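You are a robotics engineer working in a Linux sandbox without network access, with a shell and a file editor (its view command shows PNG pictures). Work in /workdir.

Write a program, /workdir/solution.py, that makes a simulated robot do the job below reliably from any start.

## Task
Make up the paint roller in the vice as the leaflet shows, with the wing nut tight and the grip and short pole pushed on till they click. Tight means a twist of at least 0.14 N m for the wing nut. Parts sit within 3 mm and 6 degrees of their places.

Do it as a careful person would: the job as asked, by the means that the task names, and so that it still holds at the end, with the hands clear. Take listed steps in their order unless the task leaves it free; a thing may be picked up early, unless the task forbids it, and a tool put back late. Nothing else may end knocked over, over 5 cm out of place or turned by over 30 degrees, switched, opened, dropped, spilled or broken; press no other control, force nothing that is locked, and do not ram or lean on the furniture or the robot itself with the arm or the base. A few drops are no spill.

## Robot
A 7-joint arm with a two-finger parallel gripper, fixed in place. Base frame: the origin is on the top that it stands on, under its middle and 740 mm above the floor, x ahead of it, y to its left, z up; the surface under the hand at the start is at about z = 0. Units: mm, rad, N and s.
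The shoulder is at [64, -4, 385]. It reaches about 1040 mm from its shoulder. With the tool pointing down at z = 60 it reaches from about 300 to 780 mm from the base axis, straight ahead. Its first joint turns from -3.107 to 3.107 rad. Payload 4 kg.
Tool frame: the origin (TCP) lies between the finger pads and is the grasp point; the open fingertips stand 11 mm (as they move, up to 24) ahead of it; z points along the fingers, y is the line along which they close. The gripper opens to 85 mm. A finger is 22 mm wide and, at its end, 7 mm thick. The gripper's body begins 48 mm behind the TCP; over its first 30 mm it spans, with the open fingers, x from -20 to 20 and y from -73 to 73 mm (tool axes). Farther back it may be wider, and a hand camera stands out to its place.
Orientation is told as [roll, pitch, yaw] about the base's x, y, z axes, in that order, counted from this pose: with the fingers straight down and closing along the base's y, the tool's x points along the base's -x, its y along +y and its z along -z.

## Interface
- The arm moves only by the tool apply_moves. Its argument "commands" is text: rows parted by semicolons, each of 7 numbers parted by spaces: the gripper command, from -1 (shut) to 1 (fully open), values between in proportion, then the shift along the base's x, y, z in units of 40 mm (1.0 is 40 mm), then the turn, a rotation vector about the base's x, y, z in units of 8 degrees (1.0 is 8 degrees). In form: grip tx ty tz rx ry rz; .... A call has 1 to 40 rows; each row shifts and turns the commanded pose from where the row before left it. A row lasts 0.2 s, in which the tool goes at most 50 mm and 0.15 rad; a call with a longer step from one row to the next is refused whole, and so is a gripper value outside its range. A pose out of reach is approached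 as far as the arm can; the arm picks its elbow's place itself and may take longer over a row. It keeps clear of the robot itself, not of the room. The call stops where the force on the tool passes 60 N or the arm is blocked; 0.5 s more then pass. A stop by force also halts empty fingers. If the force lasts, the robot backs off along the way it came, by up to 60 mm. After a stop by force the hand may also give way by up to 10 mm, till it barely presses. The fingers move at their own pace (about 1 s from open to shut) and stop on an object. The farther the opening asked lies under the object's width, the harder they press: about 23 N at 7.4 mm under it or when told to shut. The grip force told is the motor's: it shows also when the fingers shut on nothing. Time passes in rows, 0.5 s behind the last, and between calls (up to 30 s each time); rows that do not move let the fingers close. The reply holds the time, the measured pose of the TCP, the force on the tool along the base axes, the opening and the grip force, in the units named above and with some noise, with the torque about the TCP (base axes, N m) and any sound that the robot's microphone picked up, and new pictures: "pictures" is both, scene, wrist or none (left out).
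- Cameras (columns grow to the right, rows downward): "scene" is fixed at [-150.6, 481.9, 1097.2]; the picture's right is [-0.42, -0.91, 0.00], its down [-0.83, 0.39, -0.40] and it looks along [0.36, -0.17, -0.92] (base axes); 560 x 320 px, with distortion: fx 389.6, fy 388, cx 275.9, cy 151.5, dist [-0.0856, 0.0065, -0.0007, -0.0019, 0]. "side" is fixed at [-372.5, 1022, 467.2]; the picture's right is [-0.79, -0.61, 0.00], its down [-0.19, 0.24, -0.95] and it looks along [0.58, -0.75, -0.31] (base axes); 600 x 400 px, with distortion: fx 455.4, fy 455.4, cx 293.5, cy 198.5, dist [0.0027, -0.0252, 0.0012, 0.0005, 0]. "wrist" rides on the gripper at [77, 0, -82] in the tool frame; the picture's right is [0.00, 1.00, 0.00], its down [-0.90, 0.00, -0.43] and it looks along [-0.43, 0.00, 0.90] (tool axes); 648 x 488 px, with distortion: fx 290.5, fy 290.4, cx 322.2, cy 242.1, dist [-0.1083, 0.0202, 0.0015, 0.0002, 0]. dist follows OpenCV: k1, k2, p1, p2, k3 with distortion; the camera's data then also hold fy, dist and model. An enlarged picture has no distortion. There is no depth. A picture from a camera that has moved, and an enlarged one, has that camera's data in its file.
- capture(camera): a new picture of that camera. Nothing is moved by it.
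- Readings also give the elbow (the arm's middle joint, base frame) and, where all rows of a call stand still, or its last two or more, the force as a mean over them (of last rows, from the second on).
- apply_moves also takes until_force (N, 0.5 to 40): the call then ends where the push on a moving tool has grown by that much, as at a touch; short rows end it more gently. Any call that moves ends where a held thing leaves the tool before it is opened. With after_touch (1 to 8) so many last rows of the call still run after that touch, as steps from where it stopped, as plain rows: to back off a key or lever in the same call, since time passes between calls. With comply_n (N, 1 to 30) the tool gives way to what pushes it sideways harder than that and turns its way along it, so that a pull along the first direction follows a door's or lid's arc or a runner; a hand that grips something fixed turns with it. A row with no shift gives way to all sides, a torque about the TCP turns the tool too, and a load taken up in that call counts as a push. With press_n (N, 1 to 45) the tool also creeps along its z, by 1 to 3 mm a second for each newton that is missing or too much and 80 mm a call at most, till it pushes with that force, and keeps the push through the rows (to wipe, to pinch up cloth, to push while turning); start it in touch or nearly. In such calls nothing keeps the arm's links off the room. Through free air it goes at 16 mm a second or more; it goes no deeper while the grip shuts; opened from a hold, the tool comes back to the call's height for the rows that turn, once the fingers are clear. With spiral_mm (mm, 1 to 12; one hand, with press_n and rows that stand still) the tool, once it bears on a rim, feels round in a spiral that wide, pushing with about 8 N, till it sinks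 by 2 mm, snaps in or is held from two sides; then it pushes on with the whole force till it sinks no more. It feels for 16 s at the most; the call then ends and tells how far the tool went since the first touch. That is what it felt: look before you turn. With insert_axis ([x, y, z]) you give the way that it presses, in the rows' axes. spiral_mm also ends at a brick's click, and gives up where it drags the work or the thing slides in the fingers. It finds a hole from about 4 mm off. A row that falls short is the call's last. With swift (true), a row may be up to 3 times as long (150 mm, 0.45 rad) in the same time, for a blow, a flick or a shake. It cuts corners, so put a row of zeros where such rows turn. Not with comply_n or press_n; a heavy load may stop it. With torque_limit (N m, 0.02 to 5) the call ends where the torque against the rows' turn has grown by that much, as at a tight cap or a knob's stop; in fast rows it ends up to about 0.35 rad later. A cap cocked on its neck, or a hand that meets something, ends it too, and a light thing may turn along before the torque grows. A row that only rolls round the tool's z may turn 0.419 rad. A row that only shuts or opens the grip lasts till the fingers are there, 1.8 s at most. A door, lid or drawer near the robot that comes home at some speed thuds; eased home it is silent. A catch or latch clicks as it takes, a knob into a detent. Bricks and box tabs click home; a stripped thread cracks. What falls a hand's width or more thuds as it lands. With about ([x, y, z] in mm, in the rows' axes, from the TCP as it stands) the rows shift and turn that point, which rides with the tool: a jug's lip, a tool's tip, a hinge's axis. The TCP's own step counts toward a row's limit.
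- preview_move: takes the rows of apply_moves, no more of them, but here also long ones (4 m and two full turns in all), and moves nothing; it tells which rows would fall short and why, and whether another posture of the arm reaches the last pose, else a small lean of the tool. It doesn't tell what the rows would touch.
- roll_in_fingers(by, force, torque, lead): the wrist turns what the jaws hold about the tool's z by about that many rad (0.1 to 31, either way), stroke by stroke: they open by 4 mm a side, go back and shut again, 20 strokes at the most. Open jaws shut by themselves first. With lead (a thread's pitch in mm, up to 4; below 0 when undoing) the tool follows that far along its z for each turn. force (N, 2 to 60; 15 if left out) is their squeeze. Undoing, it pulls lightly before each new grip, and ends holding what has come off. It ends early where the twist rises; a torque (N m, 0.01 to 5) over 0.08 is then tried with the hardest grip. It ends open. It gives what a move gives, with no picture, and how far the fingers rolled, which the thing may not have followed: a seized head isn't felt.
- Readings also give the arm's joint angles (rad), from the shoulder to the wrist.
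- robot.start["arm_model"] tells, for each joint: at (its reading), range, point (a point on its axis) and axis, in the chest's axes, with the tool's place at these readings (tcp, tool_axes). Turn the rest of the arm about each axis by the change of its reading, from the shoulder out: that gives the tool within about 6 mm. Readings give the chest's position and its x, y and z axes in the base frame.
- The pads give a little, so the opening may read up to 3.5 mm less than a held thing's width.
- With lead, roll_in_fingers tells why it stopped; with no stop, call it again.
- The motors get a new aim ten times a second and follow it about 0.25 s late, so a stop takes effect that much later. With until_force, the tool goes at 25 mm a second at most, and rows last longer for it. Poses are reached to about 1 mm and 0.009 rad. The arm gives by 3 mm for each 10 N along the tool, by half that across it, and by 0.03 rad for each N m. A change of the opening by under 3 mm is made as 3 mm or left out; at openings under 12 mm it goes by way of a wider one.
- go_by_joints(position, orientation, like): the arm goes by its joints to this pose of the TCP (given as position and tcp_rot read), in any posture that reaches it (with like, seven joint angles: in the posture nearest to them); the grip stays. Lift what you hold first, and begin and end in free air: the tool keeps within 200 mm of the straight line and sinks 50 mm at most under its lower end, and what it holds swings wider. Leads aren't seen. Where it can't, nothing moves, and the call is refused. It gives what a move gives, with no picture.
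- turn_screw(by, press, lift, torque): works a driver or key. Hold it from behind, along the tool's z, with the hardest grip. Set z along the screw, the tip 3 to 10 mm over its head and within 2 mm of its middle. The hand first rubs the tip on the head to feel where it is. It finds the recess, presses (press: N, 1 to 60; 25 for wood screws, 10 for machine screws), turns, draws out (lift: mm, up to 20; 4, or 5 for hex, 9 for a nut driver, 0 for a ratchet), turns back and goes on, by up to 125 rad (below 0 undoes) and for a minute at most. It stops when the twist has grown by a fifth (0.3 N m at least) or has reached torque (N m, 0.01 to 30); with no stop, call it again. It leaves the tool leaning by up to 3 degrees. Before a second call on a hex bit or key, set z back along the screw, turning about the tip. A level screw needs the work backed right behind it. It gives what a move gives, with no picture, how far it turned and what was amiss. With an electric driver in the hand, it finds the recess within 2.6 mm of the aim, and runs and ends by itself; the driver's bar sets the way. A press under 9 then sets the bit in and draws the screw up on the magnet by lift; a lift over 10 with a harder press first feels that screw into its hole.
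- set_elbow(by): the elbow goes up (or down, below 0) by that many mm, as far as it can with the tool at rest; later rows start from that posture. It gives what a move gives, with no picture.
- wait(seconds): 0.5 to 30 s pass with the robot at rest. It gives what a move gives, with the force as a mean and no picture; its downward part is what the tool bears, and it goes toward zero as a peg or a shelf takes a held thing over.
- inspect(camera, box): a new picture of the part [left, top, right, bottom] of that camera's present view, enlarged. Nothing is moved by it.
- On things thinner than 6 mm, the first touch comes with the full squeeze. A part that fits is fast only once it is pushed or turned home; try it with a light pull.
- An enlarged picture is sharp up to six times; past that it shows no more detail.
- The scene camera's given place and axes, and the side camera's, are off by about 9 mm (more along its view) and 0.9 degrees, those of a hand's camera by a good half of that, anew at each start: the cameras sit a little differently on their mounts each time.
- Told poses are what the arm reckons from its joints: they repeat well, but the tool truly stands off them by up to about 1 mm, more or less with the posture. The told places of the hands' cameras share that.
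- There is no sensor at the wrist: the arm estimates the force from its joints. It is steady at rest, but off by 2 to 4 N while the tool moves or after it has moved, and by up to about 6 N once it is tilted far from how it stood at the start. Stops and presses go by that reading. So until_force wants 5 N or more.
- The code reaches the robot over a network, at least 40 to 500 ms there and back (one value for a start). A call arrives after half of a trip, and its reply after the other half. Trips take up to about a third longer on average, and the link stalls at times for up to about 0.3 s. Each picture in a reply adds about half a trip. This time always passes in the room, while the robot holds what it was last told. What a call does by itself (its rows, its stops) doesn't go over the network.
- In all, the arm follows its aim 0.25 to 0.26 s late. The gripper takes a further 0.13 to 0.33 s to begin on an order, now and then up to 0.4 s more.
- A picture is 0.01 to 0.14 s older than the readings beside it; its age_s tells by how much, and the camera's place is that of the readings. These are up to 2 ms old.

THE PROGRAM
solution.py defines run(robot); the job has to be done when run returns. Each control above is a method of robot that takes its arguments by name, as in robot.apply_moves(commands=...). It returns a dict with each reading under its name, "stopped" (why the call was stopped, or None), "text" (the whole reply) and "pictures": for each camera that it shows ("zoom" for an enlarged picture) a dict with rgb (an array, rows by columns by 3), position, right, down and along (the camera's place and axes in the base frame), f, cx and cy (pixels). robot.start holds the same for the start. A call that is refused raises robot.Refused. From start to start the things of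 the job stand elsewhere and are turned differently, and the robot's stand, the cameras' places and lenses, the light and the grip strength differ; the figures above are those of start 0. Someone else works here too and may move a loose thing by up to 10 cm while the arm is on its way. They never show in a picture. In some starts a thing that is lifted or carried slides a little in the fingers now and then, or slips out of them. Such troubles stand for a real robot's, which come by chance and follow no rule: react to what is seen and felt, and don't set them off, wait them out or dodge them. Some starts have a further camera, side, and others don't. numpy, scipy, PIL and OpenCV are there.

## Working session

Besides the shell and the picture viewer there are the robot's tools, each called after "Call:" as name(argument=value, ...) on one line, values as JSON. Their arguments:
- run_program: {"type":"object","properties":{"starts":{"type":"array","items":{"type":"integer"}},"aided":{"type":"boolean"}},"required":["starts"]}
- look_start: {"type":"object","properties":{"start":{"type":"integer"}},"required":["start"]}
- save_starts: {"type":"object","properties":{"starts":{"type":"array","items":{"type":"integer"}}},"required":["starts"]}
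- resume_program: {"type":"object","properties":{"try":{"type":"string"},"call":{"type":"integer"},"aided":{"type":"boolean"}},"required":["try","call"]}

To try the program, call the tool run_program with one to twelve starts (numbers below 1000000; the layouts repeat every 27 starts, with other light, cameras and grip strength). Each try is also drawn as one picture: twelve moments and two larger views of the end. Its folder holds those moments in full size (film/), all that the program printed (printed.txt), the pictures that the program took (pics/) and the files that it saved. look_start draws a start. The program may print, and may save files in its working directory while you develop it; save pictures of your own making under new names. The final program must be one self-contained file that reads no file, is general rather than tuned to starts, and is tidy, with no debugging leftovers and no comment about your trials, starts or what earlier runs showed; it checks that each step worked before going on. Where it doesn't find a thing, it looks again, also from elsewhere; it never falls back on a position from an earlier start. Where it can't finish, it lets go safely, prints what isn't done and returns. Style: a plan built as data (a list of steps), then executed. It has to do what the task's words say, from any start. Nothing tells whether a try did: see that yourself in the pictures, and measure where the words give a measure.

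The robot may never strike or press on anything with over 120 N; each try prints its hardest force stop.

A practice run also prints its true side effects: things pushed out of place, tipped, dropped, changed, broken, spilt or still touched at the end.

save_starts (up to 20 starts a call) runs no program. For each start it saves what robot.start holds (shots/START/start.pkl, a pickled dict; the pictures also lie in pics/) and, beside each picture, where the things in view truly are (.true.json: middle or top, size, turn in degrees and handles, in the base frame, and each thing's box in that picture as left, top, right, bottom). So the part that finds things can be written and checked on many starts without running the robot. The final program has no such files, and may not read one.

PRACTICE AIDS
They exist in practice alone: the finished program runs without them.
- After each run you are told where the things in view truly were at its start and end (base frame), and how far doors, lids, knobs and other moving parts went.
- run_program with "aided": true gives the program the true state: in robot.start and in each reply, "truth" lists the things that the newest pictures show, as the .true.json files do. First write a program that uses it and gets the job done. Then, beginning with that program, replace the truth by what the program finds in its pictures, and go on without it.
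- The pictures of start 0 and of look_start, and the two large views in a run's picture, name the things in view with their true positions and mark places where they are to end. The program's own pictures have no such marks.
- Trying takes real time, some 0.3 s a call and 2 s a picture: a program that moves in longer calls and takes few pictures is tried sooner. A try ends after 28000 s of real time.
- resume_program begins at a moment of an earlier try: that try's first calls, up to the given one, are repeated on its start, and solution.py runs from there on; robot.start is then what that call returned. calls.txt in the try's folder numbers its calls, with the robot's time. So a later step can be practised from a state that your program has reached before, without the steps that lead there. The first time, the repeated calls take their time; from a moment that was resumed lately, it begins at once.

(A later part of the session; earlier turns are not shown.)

```bash
cd /workdir && ls && wc -l src/* && ls runs | tail -20 && cat runs/022_start3/log.txt | cut -c1-260 | tail -150
```

```text
chk.py
dev
pics
runs
shots
show.py
solution.py
src
start0
  109 src/a_head.py
   64 src/b_kin.py
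  151 src/c_shapes.py
  101 src/d_things.py
  112 src/e_sight.py
  224 src/f_arm.py
  168 src/g_top.py
   90 src/h_eyes.py
  201 src/i_scene.py
  121 src/j_grasp.py
  240 src/k_work.py
   46 src/z_plan.py
 1627 total
018_start4
018_start5
018_start6
018_start7
018_start8
018_start9
019_start0
019_start12
019_start4
019_start9
020_start0
020_start4
020_start7
020_start9
021_start0
021_start2
022_start0
022_start2
022_start3
022_start4
[0s c0] ==== step 0 find the vice t 0.0
[8s c5] vice [310.44 458.72  15.  ] [313.44 500.4   -3.87] 0.54
[8s c5] ==== step 1 find the parts t 4.8
[54s c38] bench [310.67 500.38  -0.68] 0.57 [-0.55 -1.38 -7.38 -0.    0.    0.01]
[56s c38] leaflet [ 142.53 -161.     -0.  ] 0.63
[102s c46] examine sleeve [376.64 537.58  75.  ] [0. 0. 1.] 0.41 [0.41]
          show 1 [376.64 537.58  75.  ] [([376.0, 538.0, 75.0], 19.0, 0)]
[105s c50] examine sleeve [-51.13 272.19  75.  ] [0. 0. 1.] 0.05 [0.05]
          show 2 [-51.13 272.19  75.  ] []
[110s c54] examine sleeve [-69.29 583.72  75.  ] [0. 0. 1.] 0.04 [0.04]
          show 3 [-69.29 583.72  75.  ] []
[115s c58] examine sleeve [538.48 929.96  75.  ] [0. 0. 1.] 0.07 [0.07]
          show 4 [538.48 929.96  75.  ] []
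[122s c63] examine sleeve [-10.02 250.34  75.  ] [0. 0. 1.] 0.06 [0.03]
          show 5 [-10.02 250.34  75.  ] []
[127s c67] examine sleeve [-64.92 428.11  75.  ] [0. 0. 1.] 0.05 [0.05]
          show 6 [-64.92 428.11  75.  ] []
[162s c75] examine pole [405.84 153.73  30.  ] [ 0. -1.  0.] 0.64 [0.63, 0.31, 0.3, 0.25, 0.22, 0.2]
          show 7 [405.84 153.73  30.  ] [([406.0, 155.0, 30.0], -180.0, 90)]
[187s c83] examine grip [201.07 307.12  30.  ] [ 0. -1.  0.] 0.61 [0.6, 0.32, 0.31, 0.25, 0.24, 0.23]
          show 8 [201.07 307.12  30.  ] [([201.0, 308.0, 30.0], -177.0, 90)]
[199s c91] examine lower hub [389.09 710.34  14.  ] [ 0. -0. -1.] 0.69 [0.68, 0.22, 0.2, 0.19, 0.19, 0.15]
          show 9 [389.09 710.34  14.  ] [([388.0, 711.0, 14.0], 94.0, 180)]
[215s c98] examine upper hub [170.93 655.21  14.  ] [0. 0. 1.] 0.56 [0.21, 0.18, 0.14, 0.14, 0.12, 0.12]
          show 10 [170.93 655.21  14.  ] [([170.0, 655.0, 14.0], 159.0, 0)]
[236s c106] examine spacer [172.61 530.13   5.  ] [0. 0. 1.] 0.45 [0.45, 0.26, 0.24, 0.2, 0.19, 0.19]
          show 11 [172.61 530.13   5.  ] [([172.0, 530.0, 5.0], -102.0, 0)]
[262s c114] examine wing nut [380.23 384.27   7.  ] [-0.19 -0.98  0.  ] 0.54 [0.53, 0.53, 0.3, 0.29, 0.23, 0.22]
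          show 12 [380.23 384.27   7.  ] [([379.0, 381.0, 7.0], -11.0, 90)]
[269s c114] ==== step 2 measure the roller's wire t 339.4
[296s c134] wire [311.05 500.24  -0.95] [310.86 500.35 249.25] [310.26 345.01 147.12] 0.51
          show 13 [310.94 500.3  146.65] []
[296s c134] ==== step 3 put the spacer on the axle t 402.0
[308s c134] take spacer [[-0.64 -0.   -0.77] [11.21 -0.   25.83]] 3.02
[318s c140] confirm spacer [171.59 529.44   5.24] [-1.02 -0.69  0.24] 0.83
          show 14 [171.59 529.44   5.24] [([172.0, 530.0, 5.0], -102.0, 0)]
[323s c148] shut 19.6 [ 1.08 -0.21  0.31] [ 0.49 -0.44  0.47]
[326s c149] bring 1.2 [311.01 500.26  54.05]
[333s c154] in hand spacer [-0.78  0.21 -0.58] [-0.07  0.02  0.07] [-0.   -0.11 -0.  ] 0.87 0.84
          show 15 [311.63 501.24 275.43] [([312.0, 501.0, 275.0], 168.0, 0)]
[335s c157]    press 201.06 [ 0.7  0.7 -0.9] [  0.21  -0.64 201.06]
[337s c158]     apply_moves stopped in row 8: the force on the tool changed by as much as was aske None [301.3, 500.0, 273.8] [0.1, 0.0, 0.7]
[337s c158]    press 193.76 [0.1 0.  0.7] [  0.21  -1.14 193.76]
[338s c159]     apply_moves stopped in row 4: the force on the tool changed by as much as was aske None [301.4, 500.0, 274.2] [0.1, 0.2, 0.6]
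[338s c159]    press 194.16 [0.1 0.2 0.6] [  0.21  -1.04 194.16]
[338s c160]     apply_moves stopped in row 4: the force on the tool changed by as much as was aske None [301.3, 500.0, 273.9] [0.0, 0.3, 0.3]
[338s c160]    press 193.86 [0.  0.3 0.3] [  0.21  -1.14 193.86]
[338s c160] thread [0. 0. 0.] 193.86
[341s c163] in hand spacer [ 0.21  0.03 -0.25] [-0.01  0.05  0.01] [-0.   -0.07 -0.  ] 0.83 0.81
          show 16 [309.98 500.92 258.77] [([311.0, 501.0, 258.0], 167.0, 0)]
[343s c166]    press 199.93 [ 1.1  0.4 -0.1] [  0.29   0.39 199.93]
[344s c167]     apply_moves stopped in row 7: the force on the tool changed by as much as was aske None [301.9, 500.3, 274.2] [0.1, -0.4, 1.0]
[344s c167]    press 194.22 [ 0.1 -0.4  1. ] [  0.03  -0.87 194.22]
[345s c168]     apply_moves stopped in row 4: the force on the tool changed by as much as was aske None [302.2, 500.3, 274.5] [-0.5, -0.5, 0.6]
[345s c168]    press 194.53 [-0.5 -0.5  0.6] [  0.04  -0.54 194.53]
[346s c169]     apply_moves stopped in row 4: the force on the tool changed by as much as was aske None [302.3, 500.1, 274.6] [0.9, 0.5, 0.1]
[346s c169]    press 194.64 [0.9 0.5 0.1] [  0.22  -0.42 194.64]
[346s c169] thread [0. 0. 0.] 194.64
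[349s c172] in hand spacer [-0.11 -0.02  0.14] [-0.11  0.6   0.09] [-0.   -0.11 -0.  ] 0.79 0.82
          show 17 [311.22 500.74 259.38] [([312.0, 501.0, 259.0], 168.0, 0)]
[351s c175]    press 200.69 [ 0.5  0.5 -0.5] [  2.45  -0.07 200.69]
[352s c176]     apply_moves stopped in row 8: the force on the tool changed by as much as was aske None [302.0, 498.6, 274.5] [-1.7, 1.8, 0.4]
[352s c176]    press 194.6 [-1.7  1.8  0.4] [  1.5   -0.45 194.6 ]
[372s c180]     apply_moves stopped in row 11: the force on the tool changed by as much as was ask None [301.2, 499.4, 81.9] [-1.7, 2.5, 2.3]
[372s c180]    press 2.0 [-1.7  2.5  2.3] [ 0.62 -1.43  2.  ]
[373s c181]    press 1.83 [-2.88  0.87  7.35] [ 0.54 -1.32  1.83]
[374s c182]     apply_moves stopped in row 5: the force on the tool changed by as much as was aske None [301.3, 498.9, 81.3] [-0.8, 0.6, 2.4]
[374s c182]    press 1.46 [-4.12 -0.45 13.6 ] [ 1.13 -1.14  1.46]
[375s c183]    press 1.41 [-1.21 -1.    6.84] [ 0.67 -0.89  1.41]
[376s c184]    press 1.42 [-2.29 -2.47 11.81] [ 0.38 -0.86  1.42]
[376s c184] thread [1.5 0.  0. ] 1.42
[385s c193] seat spacer [-1.05 -0.88  0.34] [ 0. -0.  1.] 0.8 [0.8, 0.3, 0.11, 0.07]
          show 18 [309.95 499.38  59.39] [([310.0, 500.0, 60.0], 158.0, 0)]
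[385s c193] ==== step 4 put the lower hub on the axle t 542.0
[389s c193] take lower hub [[-0.64 -0.   -0.77] [15.96 -0.   31.15]] 2.41
[396s c200] confirm lower hub [170.58 654.7   13.43] [-0.35 -0.51 -0.57] 0.81
          show 19 [170.58 654.7   13.43] [([170.0, 655.0, 14.0], 159.0, 0)]
[402s c208] shut 37.3 [-0.33 -0.19 -0.44] [ 0.4  -1.11  0.54]
[404s c209] bring 1.25 [311.   500.27  64.05]
[412s c214] in hand lower hub [-0.33  0.26  0.69] [ 0.13  0.13 -0.1 ] [0.   0.04 0.  ] 0.83 0.86
          show 20 [311.27 500.63 283.13] [([311.0, 500.0, 283.0], -2.0, 0)]
[415s c217]    press 191.16 [ 0.1 -0.3  0.1] [ -0.42  -0.25 191.16]
[417s c218]     apply_moves stopped in row 20: the force on the tool changed by as much as was ask None [302.2, 500.4, 264.3] [-0.4, -0.2, 0.1]
[417s c218]    press 165.86 [-0.4 -0.2  0.1] [ -0.35  -0.07 165.86]
[432s c221]    press 1.08 [-0.74 -1.54  4.63] [-0.21 -0.52  1.08]
[433s c222]     apply_moves stopped in row 4: the force on the tool changed by as much as was aske None [301.7, 500.2, 99.6] [0.1, 0.0, 1.5]
[433s c222]    press 1.17 [-1.92 -3.36  9.91] [-0.23 -0.66  1.17]
[435s c223]     apply_moves stopped in row 4: the force on the tool changed by as much as was aske None [301.5, 500.1, 99.6] [0.1, 0.3, 1.6]
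[435s c223]    press 1.17 [-0.5  -1.41  6.2 ] [-0.12 -0.86  1.17]
[435s c223] thread [0. 0. 0.] 1.17
[446s c234] seat lower hub [-1.85  0.39 -0.09] [-0.  0.  1.] 0.84 [0.84, 0.31, 0.17, 0.13]
          show 21 [309.13 500.71  77.96] [([310.0, 501.0, 79.0], -2.0, 0)]
[446s c234] ==== step 5 put the sleeve on the lower hub t 648.3
[447s c234] take sleeve [[ -0.   -0.   -1. ] [ -0.   -0.  141.6]] 0.89
[454s c241] confirm sleeve [376.42 538.41  74.93] [-0.22  0.83 -0.07] 0.61
          show 22 [376.42 538.41  74.93] [([376.0, 538.0, 75.0], 19.0, 0)]
[461s c249] shut 54.0 [0.4  0.01 0.03] [-1.21  0.31  0.32]
[463s c250] bring 0.24 [310.99 500.27  72.05]
[473s c254] in hand sleeve [-1.53  0.21  1.02] [ 0.33  0.5  -0.01] [ 0.05  0.08 -0.  ] 0.6 0.59
          show 23 [310.97 501.64 343.48] [([310.0, 502.0, 345.0], -91.0, 0)]
[477s c257]    press 182.85 [-1.1 -0.1 -0.4] [ -0.7    0.46 182.85]
[494s c261]    press -0.05 [-0.58 -0.8   2.26] [-0.08  0.75 -0.05]
[494s c261] thread [0. 0. 0.] -0.05
[503s c269] seat sleeve [-1.24  0.29  0.07] [0. 0. 1.] 0.56 [0.56, 0.5, 0.24, 0.25]
          show 24 [309.76 500.64 147.12] [([310.0, 501.0, 148.0], -91.0, 0)]
[503s c269] ==== step 6 put the upper hub in the sleeve t 740.6
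[503s c269] take upper hub [[-0.34 -0.    0.94] [-6.63 -0.   16.24]] 2.76
[508s c274] confirm upper hub [388.65 710.15  13.63] [-0.44 -0.18 -0.37] 0.91
          show 25 [388.65 710.15  13.63] [([388.0, 711.0, 14.0], 94.0, 180)]
[514s c282] shut 45.5 [-0.07 -0.23  0.25] [-0.4  -0.49  0.01]
[516s c283] bring 0.4 [310.87 500.34 230.05]
[522s c287] in hand upper hub [-0.17  0.13  0.04] [-0.05 -0.17 -0.04] [-0.15 -0.54  0.  ] 0.58 0.9
          show 26 [311.28 500.93 283.22] [([311.0, 501.0, 284.0], 159.0, 180)]
[524s c290]    press 53.84 [-0.1 -0.5 -0.4] [  0.7    0.32 -53.84]
[529s c291]    press 0.14 [-1.01 -2.35  2.85] [ 0.24  0.41 -0.14]
[529s c291] thread [0. 0. 0.] 0.14
[539s c299] seat upper hub [-1.05 -0.36  0.71] [ 0.02 -0.01 -1.  ] 0.86 [0.86, 0.37, 0.21, 0.21]
          show 27 [310.04 500.64 215.34] [([310.0, 501.0, 217.0], 159.0, 180)]
[539s c299] ==== step 7 put the wing nut on the axle t 810.0
[540s c299] take wing nut [[  0.94  -0.     0.34] [-16.4   -0.    15.99]] 3.73
[546s c304] confirm wing nut [380.05 385.16   7.01] [-0.18  0.89  0.01] 0.56
          show 28 [380.05 385.16   7.01] [([379.0, 381.0, 7.0], -11.0, 90)]
[550s c312] shut 36.0 [-0.24 -0.12 -0.15] [0.12 0.33 0.33]
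[552s c313] bring 4.24 [310.87 500.35 237.05]
[561s c316] Trouble, trying to put the wing nut on the axle: the robot refused a move: it found no way there; nothing moved.
[571s c321]     apply_moves stopped in row 13: the force on the tool changed by as much as was ask None [113.0, 499.6, 27.8] [-0.5, -0.7, 0.3]
[575s c325] take wing nut [[  1.   -0.   -0. ] [-13.2  -0.   19.5]] 1.71
[578s c329] confirm wing nut [110.34 499.27   5.82] [-0.71 -1.83 -0.08] 0.41
          show 29 [110.34 499.27   5.82] [([113.0, 497.0, 7.0], 49.0, 90)]
[585s c337] shut 34.4 [ 0.44  0.09 -0.68] [-1.04  0.09  1.81]
[587s c338] bring 2.61 [310.87 500.35 237.05]
[596s c343] Trouble, trying to put the wing nut on the axle: the wing nut is not in the fingers.
[597s c344]     apply_moves  thud [316.0, 481.5, 282.6] [2.2, -1.5, -0.5]
[658s c382] examine pole [405.96 154.18  30.  ] [ 0. -1.  0.] 0.57 [0.57, 0.28, 0.26, 0.2, 0.19, 0.18]
          show 30 [405.96 154.18  30.  ] [([406.0, 155.0, 30.0], -180.0, 90)]
[678s c390] examine grip [201.15 307.42  30.  ] [-0. -1.  0.] 0.6 [0.59, 0.36, 0.31, 0.3, 0.29, 0.23]
          show 31 [201.15 307.42  30.  ] [([201.0, 308.0, 30.0], -177.0, 90)]
[700s c398] examine wing nut [372.35 221.49   7.  ] [0.58 0.81 0.  ] 0.5 [0.5, 0.49, 0.29, 0.27, 0.24, 0.24]
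          show 32 [372.35 221.49   7.  ] [([374.0, 224.0, 7.0], 146.0, 90)]
[703s c398] Trouble, trying to put the wing nut on the axle: the hand cannot get at the wing nut.
[704s c398] Trouble, trying to put the wing nut on the axle: the hand cannot get at the wing nut.
[705s c398] Trouble, trying to put the wing nut on the axle: the hand cannot get at the wing nut.
[705s c398] Not done: put the wing nut on the axle; tighten the wing nut; push the grip on till it clicks; push the pole in till it clicks.
[705s c398] end t 1072.3
```

```bash
cd /workdir && cat src/a_head.py src/b_kin.py src/c_shapes.py src/d_things.py
```

```text
"""Make up the paint roller that is clamped in the vice.

Order of the leaflet: spacer, lower hub, sleeve, upper hub, wing nut, grip, pole.
Units are mm, rad and N. A frame is a 4 x 4 pose, in the robot's base unless said otherwise.
"""
import itertools
from dataclasses import dataclass, replace

import cv2
import numpy as np
from scipy.optimize import least_squares
from scipy.sparse.csgraph import dijkstra
from scipy.spatial.transform import Rotation

X, Y, UP = np.eye(3)
TOOL_DOWN = np.diag([-1.0, 1.0, -1.0])
inverse = np.linalg.inv


class Failed(Exception):
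    """A step did not work."""


# ---------------------------------------------------------------- geometry

def vec(*values):
    return np.array(values, float)


def length(v):
    return np.linalg.norm(v, axis=-1)


def unit(v):
    return v / np.maximum(length(v), 1e-9)[..., None]


def heading(angle):
    """Level unit vector at this angle from the base's x."""
    return vec(np.cos(angle), np.sin(angle), 0)


def bearing(v):
    return np.arctan2(v[1], v[0])


def around(count):
    return np.arange(count) * 2 * np.pi / count


def wrap(angle):
    return (angle + np.pi) % (2 * np.pi) - np.pi


def turn(rotation_vector):
    return Rotation.from_rotvec(np.array(rotation_vector, float)).as_matrix()


def turn_between(start, end):
    return Rotation.from_matrix(end @ np.swapaxes(start, -1, -2)).as_rotvec()


def axes_from(z, x):
    """Axes (columns) with this z and an x as near to the given one as can be."""
    z = unit(z)
    x = unit(x - z * np.dot(x, z))
    return np.stack([x, np.cross(z, x), z], -1)


def frame_at(position=(0, 0, 0), axes=np.eye(3)):
    frame = np.zeros(np.broadcast_shapes(np.shape(position)[:-1], axes.shape[:-2]) + (4, 4))
    frame[..., :3, :3], frame[..., :3, 3], frame[..., 3, 3] = axes, position, 1
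    return frame


def shifted(frame, shift):
    return frame_at(frame[..., :3, 3] + shift, frame[..., :3, :3])


def spun(frame, angle):
    """The frame turned about its own z."""
    return frame @ frame_at(axes=turn(np.multiply.outer(angle, UP)))


def out_of(frame, points):
    """Points given in a frame (or in each of a stack of frames), in the frame's parent."""
    origin = frame[:3, 3] if frame.ndim == 2 else frame[..., None, :3, 3]
    return np.asarray(points, float) @ np.swapaxes(frame[..., :3, :3], -1, -2) + origin


def into(frame, points):
    return (points - frame[:3, 3]) @ frame[:3, :3]


def between(start, end, step, angle):
    """Frames on the straight way from start to end, so far apart at most; start is left out."""
    shift, twist = end[:3, 3] - start[:3, 3], turn_between(start[:3, :3], end[:3, :3])
    count = max(1, int(np.ceil(max(length(shift) / step, length(twist) / angle))))
    share = np.arange(1, count + 1)[:, None] / count
    return frame_at(start[:3, 3] + share * shift, turn(share * twist) @ start[:3, :3])


def along_lines(starts, ends, step):
    """Evenly spread points on line segments, and the segments' directions there."""
    counts = np.ceil(length(ends - starts) / step).astype(int)
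    which = np.repeat(np.arange(len(counts)), counts)
    share = (np.arange(len(which)) - (np.cumsum(counts) - counts)[which] + 0.5) / counts[which]
    runs = (ends - starts)[which]
    return starts[which] + share[:, None] * runs, unit(runs)


# ---------------------------------------------------------------- kinematics

class Kinematics:
    """The arm's chain, from robot.start. All methods work on stacks of postures."""

    def __init__(self, start):
        model = start["arm_model"]
        self.zero = np.array(model["at"], float)
        self.limit = np.array(model["range"], float)
        chest = np.array(start["chest position"], float)
        self.points = np.array(model["point"], float) + chest
        self.axes = unit(np.array(model["axis"], float))
        self.tool = frame_at(model["tcp"] + chest, Rotation.from_matrix(np.transpose(model["tool_axes"])).as_matrix())
        self.points, self.axes, self.tool = (a[0] for a in self.chain(np.zeros((1, 7))))
        self.zero = np.zeros(7)
        self.shoulder = vec(*self.points[0, :2], self.points[1, 2])
        self.upper, self.fore, self.hand = np.diff(np.r_[self.points[[1, 3, 5], 2], self.tool[2, 3]])

    def chain(self, q):
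        """Points on the joints' axes, those axes, and the tool's frame."""
        rot, shift = np.tile(np.eye(3), (len(q), 1, 1)), np.zeros((len(q), 3))
        points, axes = [], []
        for point, axis, angle in zip(self.points, self.axes, (q - self.zero).T):
            points.append(rot @ point + shift)
            axes.append(rot @ axis)
            rot = rot @ turn(angle[:, None] * axis)
            shift = points[-1] - rot @ point
        return np.stack(points, 1), np.stack(axes, 1), frame_at(shift, rot) @ self.tool

    def follow(self, q, frame, rounds=3):
        """The postures nearest to q with the tool at this frame, and whether they get there."""
        for left in range(rounds, -1, -1):
            points, axes, tool = self.chain(q)
            tcp = tool[:, :3, 3]
            error = np.c_[(frame[..., :3, 3] - tcp) / 1000, turn_between(tool[:, :3, :3], frame[..., :3, :3])]
            if left:
                jac = np.concatenate([np.cross(axes, tcp[:, None] - points) / 1000, axes], -1)
                square = jac.transpose(0, 2, 1) @ jac + 1e-5 * np.eye(6)
                q = q + np.clip((jac @ np.linalg.solve(square, error[..., None]))[..., 0], -0.5, 0.5)
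        return q, np.abs(error).max(-1) < 0.002

    def solve(self, frame, swivel, flip):
        """Postures with the elbow swung by swivel from upright; flip (1 or -1) is the wrist's bend."""
        reach = frame[:3, 3] - self.hand * frame[:3, 2] - self.shoulder
        line, span = unit(reach), length(reach)
        along = (span ** 2 + self.upper ** 2 - self.fore ** 2) / (2 * span)
        out = turn(np.outer(swivel, line)) @ unit(UP - line * line[2])
        upper = unit(line * along + out * np.sqrt(max(self.upper ** 2 - along ** 2, 1.0)))
        q = np.zeros((len(swivel), 7))
        q[:, 0], q[:, 1] = bearing(upper.T), np.arccos(upper[:, 2])
        rot = turn(q[:, :1] * UP) @ turn(q[:, 1:2] * Y)
        for joint, link, sign in ((2, unit(reach - self.upper * upper), 1), (4, frame[None, :3, 2], flip)):
            local = (link[:, None] @ rot)[:, 0].T
            q[:, joint], q[:, joint + 1] = -bearing(sign * local), sign * np.arccos(np.clip(local[2], -1, 1))
            rot = rot @ turn(-q[:, joint, None] * UP) @ turn(q[:, joint + 1, None] * Y)
        rest = rot.transpose(0, 2, 1) @ frame[:3, :3] @ self.tool[:3, :3].T
        q[:, 6] = -bearing(rest[:, :, 0].T)
        return self.follow(q, frame)

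    def room(self, q):
        """How far each posture is from the nearest end of a joint's range."""
        return np.minimum(q - self.limit[:, 0], self.limit[:, 1] - q).min(-1)


# ---------------------------------------------------------------- shapes

def polygon_distance(corners, points):
    """Distance of points in a plane from a polygon; below 0 inside it."""
    sides = np.roll(corners, -1, 0) - corners
    du, dv = points[:, :1] - corners[:, 0], points[:, 1:] - corners[:, 1]
    share = np.clip((du * sides[:, 0] + dv * sides[:, 1]) / (sides ** 2).sum(1), 0, 1)
    distance = np.hypot(du - share * sides[:, 0], dv - share * sides[:, 1]).min(1)
    crossed = ((dv < 0) != (dv < sides[:, 1])) & (sides[:, 1] * (dv * sides[:, 0] - du * sides[:, 1]) > 0)
    return np.where(crossed.sum(1) % 2, -distance, distance)


class Turned:
    """A round solid about the z of its frame; the outline is a closed list of (radius, height)."""

    def __init__(self, outline, frame=np.eye(4)):
        self.outline, self.frame = np.array(outline, float), frame
        radii, heights = self.outline.T
        self.section = np.stack([np.where(radii > 0, radii, -1000), heights], 1)
        self.low, self.high = vec(-radii.max(), -radii.max(), heights.min()), vec(radii.max(), radii.max(), heights.max())

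    def distance(self, points):
        return polygon_distance(self.section, np.stack([length(points[:, :2]), points[:, 2]], 1))

    def edges(self, eye, step):
        """Points and directions on the sharp rims, and on the flanks as outlined from the eye."""
        sides = unit(np.roll(self.outline, -1, 0) - self.outline)
        bends = (sides * np.roll(sides, 1, 0)).sum(1)
        for (radius, height), end, (dr, dz), bend in zip(self.outline, np.roll(self.outline, -1, 0), sides, bends):
            if radius > 0 and bend < 0.9:
                angles = around(int(2 * np.pi * radius / step) + 4)
                ring = np.stack([np.cos(angles), np.sin(angles), 0 * angles], 1)
                yield radius * ring + height * UP, np.cross(UP, ring)
            graze = dz * radius + dr * (eye[2] - height)
            if radius > 0 and abs(graze) < abs(dz) * length(eye[:2]):
                angle = np.arccos(graze / (dz * length(eye[:2])))
                out = np.array([heading(bearing(eye) + angle), heading(bearing(eye) - angle)])
                yield along_lines(radius * out + height * UP, end[0] * out + end[1] * UP, step)


class Slab:
    """A polygon in the xy plane of its frame, drawn out from z = low to z = high."""

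    def __init__(self, outline, low, high, frame=np.eye(4)):
        self.outline, self.frame = np.array(outline, float), frame
        self.low, self.high = vec(*self.outline.min(0), low), vec(*self.outline.max(0), high)

    def distance(self, points):
        gaps = np.stack([polygon_distance(self.outline, points[:, :2]),
                         np.maximum(self.low[2] - points[:, 2], points[:, 2] - self.high[2])], 1)
        return length(np.maximum(gaps, 0)) + np.minimum(gaps.max(1), 0)

    def edges(self, eye, step):
        low, high = (np.insert(self.outline, 2, z, 1) for z in (self.low[2], self.high[2]))
        yield along_lines(np.r_[low, high, low], np.r_[np.roll(low, 1, 0), np.roll(high, 1, 0), high], step)


def box(xs, ys, zs):
    return Slab([(xs[0], ys[0]), (xs[1], ys[0]), (xs[1], ys[1]), (xs[0], ys[1])], *zs)


def rod(start, end, radius):
    run = vec(*end) - start
    return Turned([(0, 0), (radius, 0), (radius, length(run)), (0, length(run))],
                  frame_at(start, axes_from(run, vec(3, 2, 1))))


@dataclass(frozen=True, eq=False)
class Body:
    """Solids that belong together, at a place; step is the spacing of points on their edges."""
    solids: tuple
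    step: float = 10.0
    frame: np.ndarray = None

    def at(self, frame):
        return replace(self, frame=frame)

    @property
    def middle(self):
        """The middle of its first solid."""
        solid = self.solids[0]
        return out_of(self.frame @ solid.frame, (solid.low + solid.high) / 2)

    def distance(self, points, within):
        """Distance of points (n x 3) from the body; exact where it is less than within."""
        nearest = np.full(len(points), np.inf)
        if not len(points):
            return nearest
        low, high = points.min(0), points.max(0)
        for solid in self.solids:
            frame = self.frame @ solid.frame
            middle, half = into(frame, (low + high) / 2), (high - low) / 2 @ np.abs(frame[:3, :3]) + within
            if (middle + half < solid.low).any() or (middle - half > solid.high).any():
                continue
            local = into(frame, points)
            out = np.maximum(solid.low - local, local - solid.high)
            near = np.maximum(np.maximum(out[:, 0], out[:, 1]), out[:, 2]) < within
            if near.any():
                nearest[near] = np.minimum(nearest[near], solid.distance(local[near]))
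        return nearest

    def edges(self, eye):
        points, directions = [], []
        for solid in self.solids:
            frame = self.frame @ solid.frame
            for local, along in solid.edges(into(frame, eye), self.step):
                points.append(out_of(frame, local))
                directions.append(along @ frame[:3, :3].T)
        return np.concatenate(points), np.concatenate(directions)


def hidden(eye, points, bodies, caution=0.0):
    """Which points the bodies hide from the eye, or come within this angle of hiding."""
    steps = 0.8 * 1.27 ** np.arange(26)
    samples = (points[:, None] + unit(eye - points)[:, None] * steps[:, None]).reshape(-1, 3)
    nearest = np.min([body.distance(samples, caution * steps[-1]) for body in bodies], 0).reshape(-1, len(steps))
    return ((nearest < caution * steps - 0.15) & (steps < length(eye - points)[:, None])).any(1)


def balls_in(low, high, margin):
    """Balls (x, y, z, radius) that fill a box, and its corners, all grown by the margin."""
    low, high = np.minimum(low, high), np.maximum(low, high)
    radius = (high - low).min() / 2
    spans = [np.linspace(a + radius, b - radius, 1 + int(np.ceil((b - a - 2 * radius) / (1.5 * radius) - 0.01)))
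             for a, b in zip(low, high)]
    return ([(*centre, radius + margin) for centre in itertools.product(*spans)]
            + [(*corner, margin) for corner in itertools.product(*zip(low, high))])


def fingertip(opening):
    """How far the fingertips stand ahead of the TCP."""
    return np.interp(opening, [20, 36, 46, 54, 68, 85], [24, 23.5, 22, 20.6, 17.5, 11])


def hand_balls(opening):
    """The gripper and its camera as balls in the tool's frame."""
    tip, half, wide = fingertip(opening), opening / 2, 57 + opening * 0.19
    balls = [(0, 0, z, 46) for z in (-95, -120, -145, -170)]
    for low, high, margin in (((70, -13, -106), (96, 13, -80), 4), ((30, -45, -157), (73, 45, -137), 4),
                              ((30, -15, -137), (85, 15, -106), 4), ((-54, -19, -115), (-30, 19, -79), 4),
                              ((-20, -wide, -85), (20, wide, -48), 2)):
        balls += balls_in(low, high, margin)
    for side in (1, -1):
        balls += balls_in((-11, side * half, tip - 37), (11, side * (half + 7), tip), 0)
        balls += [(x, side * half, tip - back, 0) for x, back in
                  ((0, 0), (-5.5, 0), (5.5, 0), *itertools.product((-11, 11), (6, 12, 18)))]
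        balls += balls_in((-11, side * (half + 2), tip - 40), (11, side * (half + 17), tip - 17), 0)
        balls += balls_in((-18, side * half * 0.8, -52), (18, side * (half + wide + 17) / 2, tip - 42), 1)
    return np.array(balls)


# ---------------------------------------------------------------- the things of the job
# The bench's frame stands on the top under the axle; the shank points along its -y.

AXLE_TIP, SHANK_TIP, SHANK_HEIGHT = 250.2, 155.3, 148.0
LEVEL = axes_from(-Y, X)
FLIP = turn(np.pi * X)
AXLE = Turned([(0, 45), (3, 45), (3, 53), (6, 53), (6, 55), (3, 55), (3, AXLE_TIP - 2.4), (2, AXLE_TIP), (0, AXLE_TIP)])
SHANK = Turned([(0, 80), (3, 80), (3, 104.2), (5.4, 106.6), (5.4, 109), (3, 109), (3, SHANK_TIP - 2.4), (2, SHANK_TIP),
                (0, SHANK_TIP)], frame_at((0, 0, SHANK_HEIGHT), LEVEL))
WIRE = Body((AXLE, SHANK, rod((0, -70, 47), (0, -70, 141), 3), rod((0, -62, 39), (0, -8, 39), 3),
             rod((0, -70, 141), (0, -78, 148), 3)), 3.0)
VICE = Body((box((-49, 49), (-85, 4), (0, 7.5)), box((3, 9), (-59, -19), (38, 48)), box((-9, -3), (-59, -19), (38, 48)),
             box((-27, 27), (-57, -22), (8, 44)), rod((60, -67, 22), (60, -13, 22), 2),
             rod((27, -40, 22), (62, -40, 22), 3.5)), 5.0)
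ROOM = Body((box((325, 900), (-1500, 1500), (0, 1500)), box((-1500, 900), (-1500, -710), (0, 1500)),
             box((120, 325), (500, 1000), (0, 280))))
TOP = Body((box((-435, 325), (-710, 1000), (-40, 0)),))
LEAFLET_FACE = Body((Slab([(0, -212), (305, -212), (305, 212), (0, 212)], -2, 0, frame_at((0, 0, 1.5), turn(-1.052 * Y))),), 12.0)
LEAFLET = Body((Slab([(-1, 0), (196, 0), (151, 268)], -213, 213, frame_at(axes=LEVEL)),))


@dataclass(frozen=True)
class Hold:
    """A stretch along a part's axis where the pads can take it."""
    width: float
    start: float
    end: float
    cost: float = 0.0


@dataclass(frozen=True, eq=False)
class Part:
    """A loose part; its axis is its z."""
    name: str
    body: Body
    colours: tuple
    rests: tuple            # the frames in which it can lie; the first is the one to put it down in
    holds: tuple
    seat: np.ndarray        # its frame when in place, in the bench's frame
    out: np.ndarray         # the way off its rod, in the bench's frame
    run: float              # how far that way it leaves the rod
    slide: float = 0.0      # how far it may be left to slide home by itself
    clicks: bool = False
    winged: bool = False    # it is held along its x only
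    reverse: np.ndarray = None      # a move that maps it onto itself, end for end
    cradles: tuple = ()     # where along it cradles carry it
    mark: Body = None       # the stretch that has those colours, if not all of it


def lying(height, middle, tilt=0.0):
    """The frame of a part on its side, with this place on its axis at this height."""
    return frame_at((0, 0, height), LEVEL @ turn(tilt * X)) @ frame_at((0, 0, -middle))


def cradles_at(places):
    return Body(tuple(box((-23, 23), (-30, 17), (place - 7, place + 7)) for place in places))


def tinted(*tint):
    """A colour: it tells how much tones, relative to those of the wooden top, are like it, from 0 to 1."""
    return lambda tones: np.clip(1.4 * (1 - length(tones[..., 1:] - tint) / length(tint)), 0, 1)


def dark(tones):
    return np.clip(-2.5 * tones[..., 0] - 1, 0, 1)


GREY, STEEL, CREAM = tinted(-0.13, -0.25), tinted(-0.05, -0.16), tinted(-0.11, -0.08)
RED, YELLOW = tinted(0.8, -0.15), tinted(0.09, 0.39)
WING = [(7, 2.3), (12.5, 4.7), (18, 13.2), (16.5, 20.9), (12.3, 22), (7, 14)]

SPACER = Part("spacer", Body((Turned([(3.4, 1), (4.5, 0), (10, 0), (10, 10), (4.5, 10), (3.4, 9)]),), 1.5), (GREY,),
              (frame_at(), lying(10, 5)), (Hold(20, 0, 10),), frame_at((0, 0, 55)), UP, AXLE_TIP - 55,
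              slide=170, reverse=frame_at((0, 0, 10), FLIP))
LOWER_HUB = Part("lower hub", Body((Turned([(3.4, 1), (5, 0), (23, 0), (23, 8), (18.75, 8), (18.75, 21.75), (16.6, 28),
                                            (5, 28), (3.4, 27)]),), 3.0), (RED,),
                 (frame_at(), frame_at((0, 0, 28), FLIP), lying(20, 14, 0.32)), (Hold(37.5, 9, 22), Hold(46, 0, 8, 0.5)),
                 frame_at((0, 0, 65)), UP, AXLE_TIP - 65, slide=150)
SLEEVE = Part("sleeve", Body((Turned([(19, 0), (20.85, 0), (20.85, 150), (19, 150)]),
                              Turned([(20.85, 0), (25.25, 0), (27.25, 3.5), (27.25, 146.5), (25.25, 150), (20.85, 150)])), 4.0),
              (CREAM, dark),
              (frame_at(), lying(27, 75)), (Hold(54, 120, 148), Hold(54, 85, 115, 0.5)), frame_at((0, 0, 73)), UP,
              AXLE_TIP - 73, reverse=frame_at((0, 0, 150), FLIP))
UPPER_HUB = replace(LOWER_HUB, name="upper hub", rests=tuple(LOWER_HUB.rests[k] for k in (1, 0, 2)),
                    holds=(Hold(46, 0, 8),), seat=frame_at((0, 0, 231), FLIP), run=AXLE_TIP - 203, slide=0)
NUT = Part("wing nut", Body((Turned([(3, 0), (7, 0), (7, 15), (3, 15)]), Slab(WING, -1.5, 1.5, frame_at(axes=LEVEL)),
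                             Slab(vec(-1, 1) * WING, -1.5, 1.5, frame_at(axes=LEVEL))), 1.2), (GREY, STEEL),
           (frame_at(), lying(7, 11)), (Hold(36, 10.2, 16.2),), frame_at((0, 0, 238)), UP, AXLE_TIP - 238, winged=True)
GRIP = Part("grip", Body((Turned([(4, 0), (9, 0), (12.1, 6), (13.2, 14), (14, 22), (12.9, 30), (11.7, 38), (12.9, 50),
                                  (14, 62), (14.6, 80), (14.4, 95), (15.2, 108), (15.9, 122), (15.7, 125), (9, 125), (9, 92),
                                  (4, 92)]),), 3.0), (GREY,),
            (lying(14.5, 62, -0.025), lying(30, 62)), (Hold(29, 40, 62), Hold(29, 56, 78, 0.3)),
            frame_at((0, -109, SHANK_HEIGHT), LEVEL), -Y, SHANK_TIP - 109, clicks=True, cradles=(22, 100))
POLE = Part("pole", Body((Turned([(0, 0), (6.5, 0), (8.7, 5), (8.7, 34), (13.2, 34), (13.2, 58), (11, 64), (9.8, 64),
                                  (9.8, 129), (12.5, 129), (14, 133), (14, 158), (12.3, 163), (12.3, 282), (13.5, 282),
                                  (13.5, 350), (10, 360), (0, 360)]),), 4.0), (YELLOW,),
            (lying(13.8, 180), lying(30, 180)), (Hold(24.6, 169, 191),), frame_at((0, -198.5, SHANK_HEIGHT), LEVEL), -Y, 35.5,
            clicks=True, cradles=(98, 252), mark=Body((rod((0, 0, 163), (0, 0, 282), 12.3),), 4.0))
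PARTS = (SLEEVE, POLE, GRIP, LOWER_HUB, UPPER_HUB, SPACER, NUT)
```

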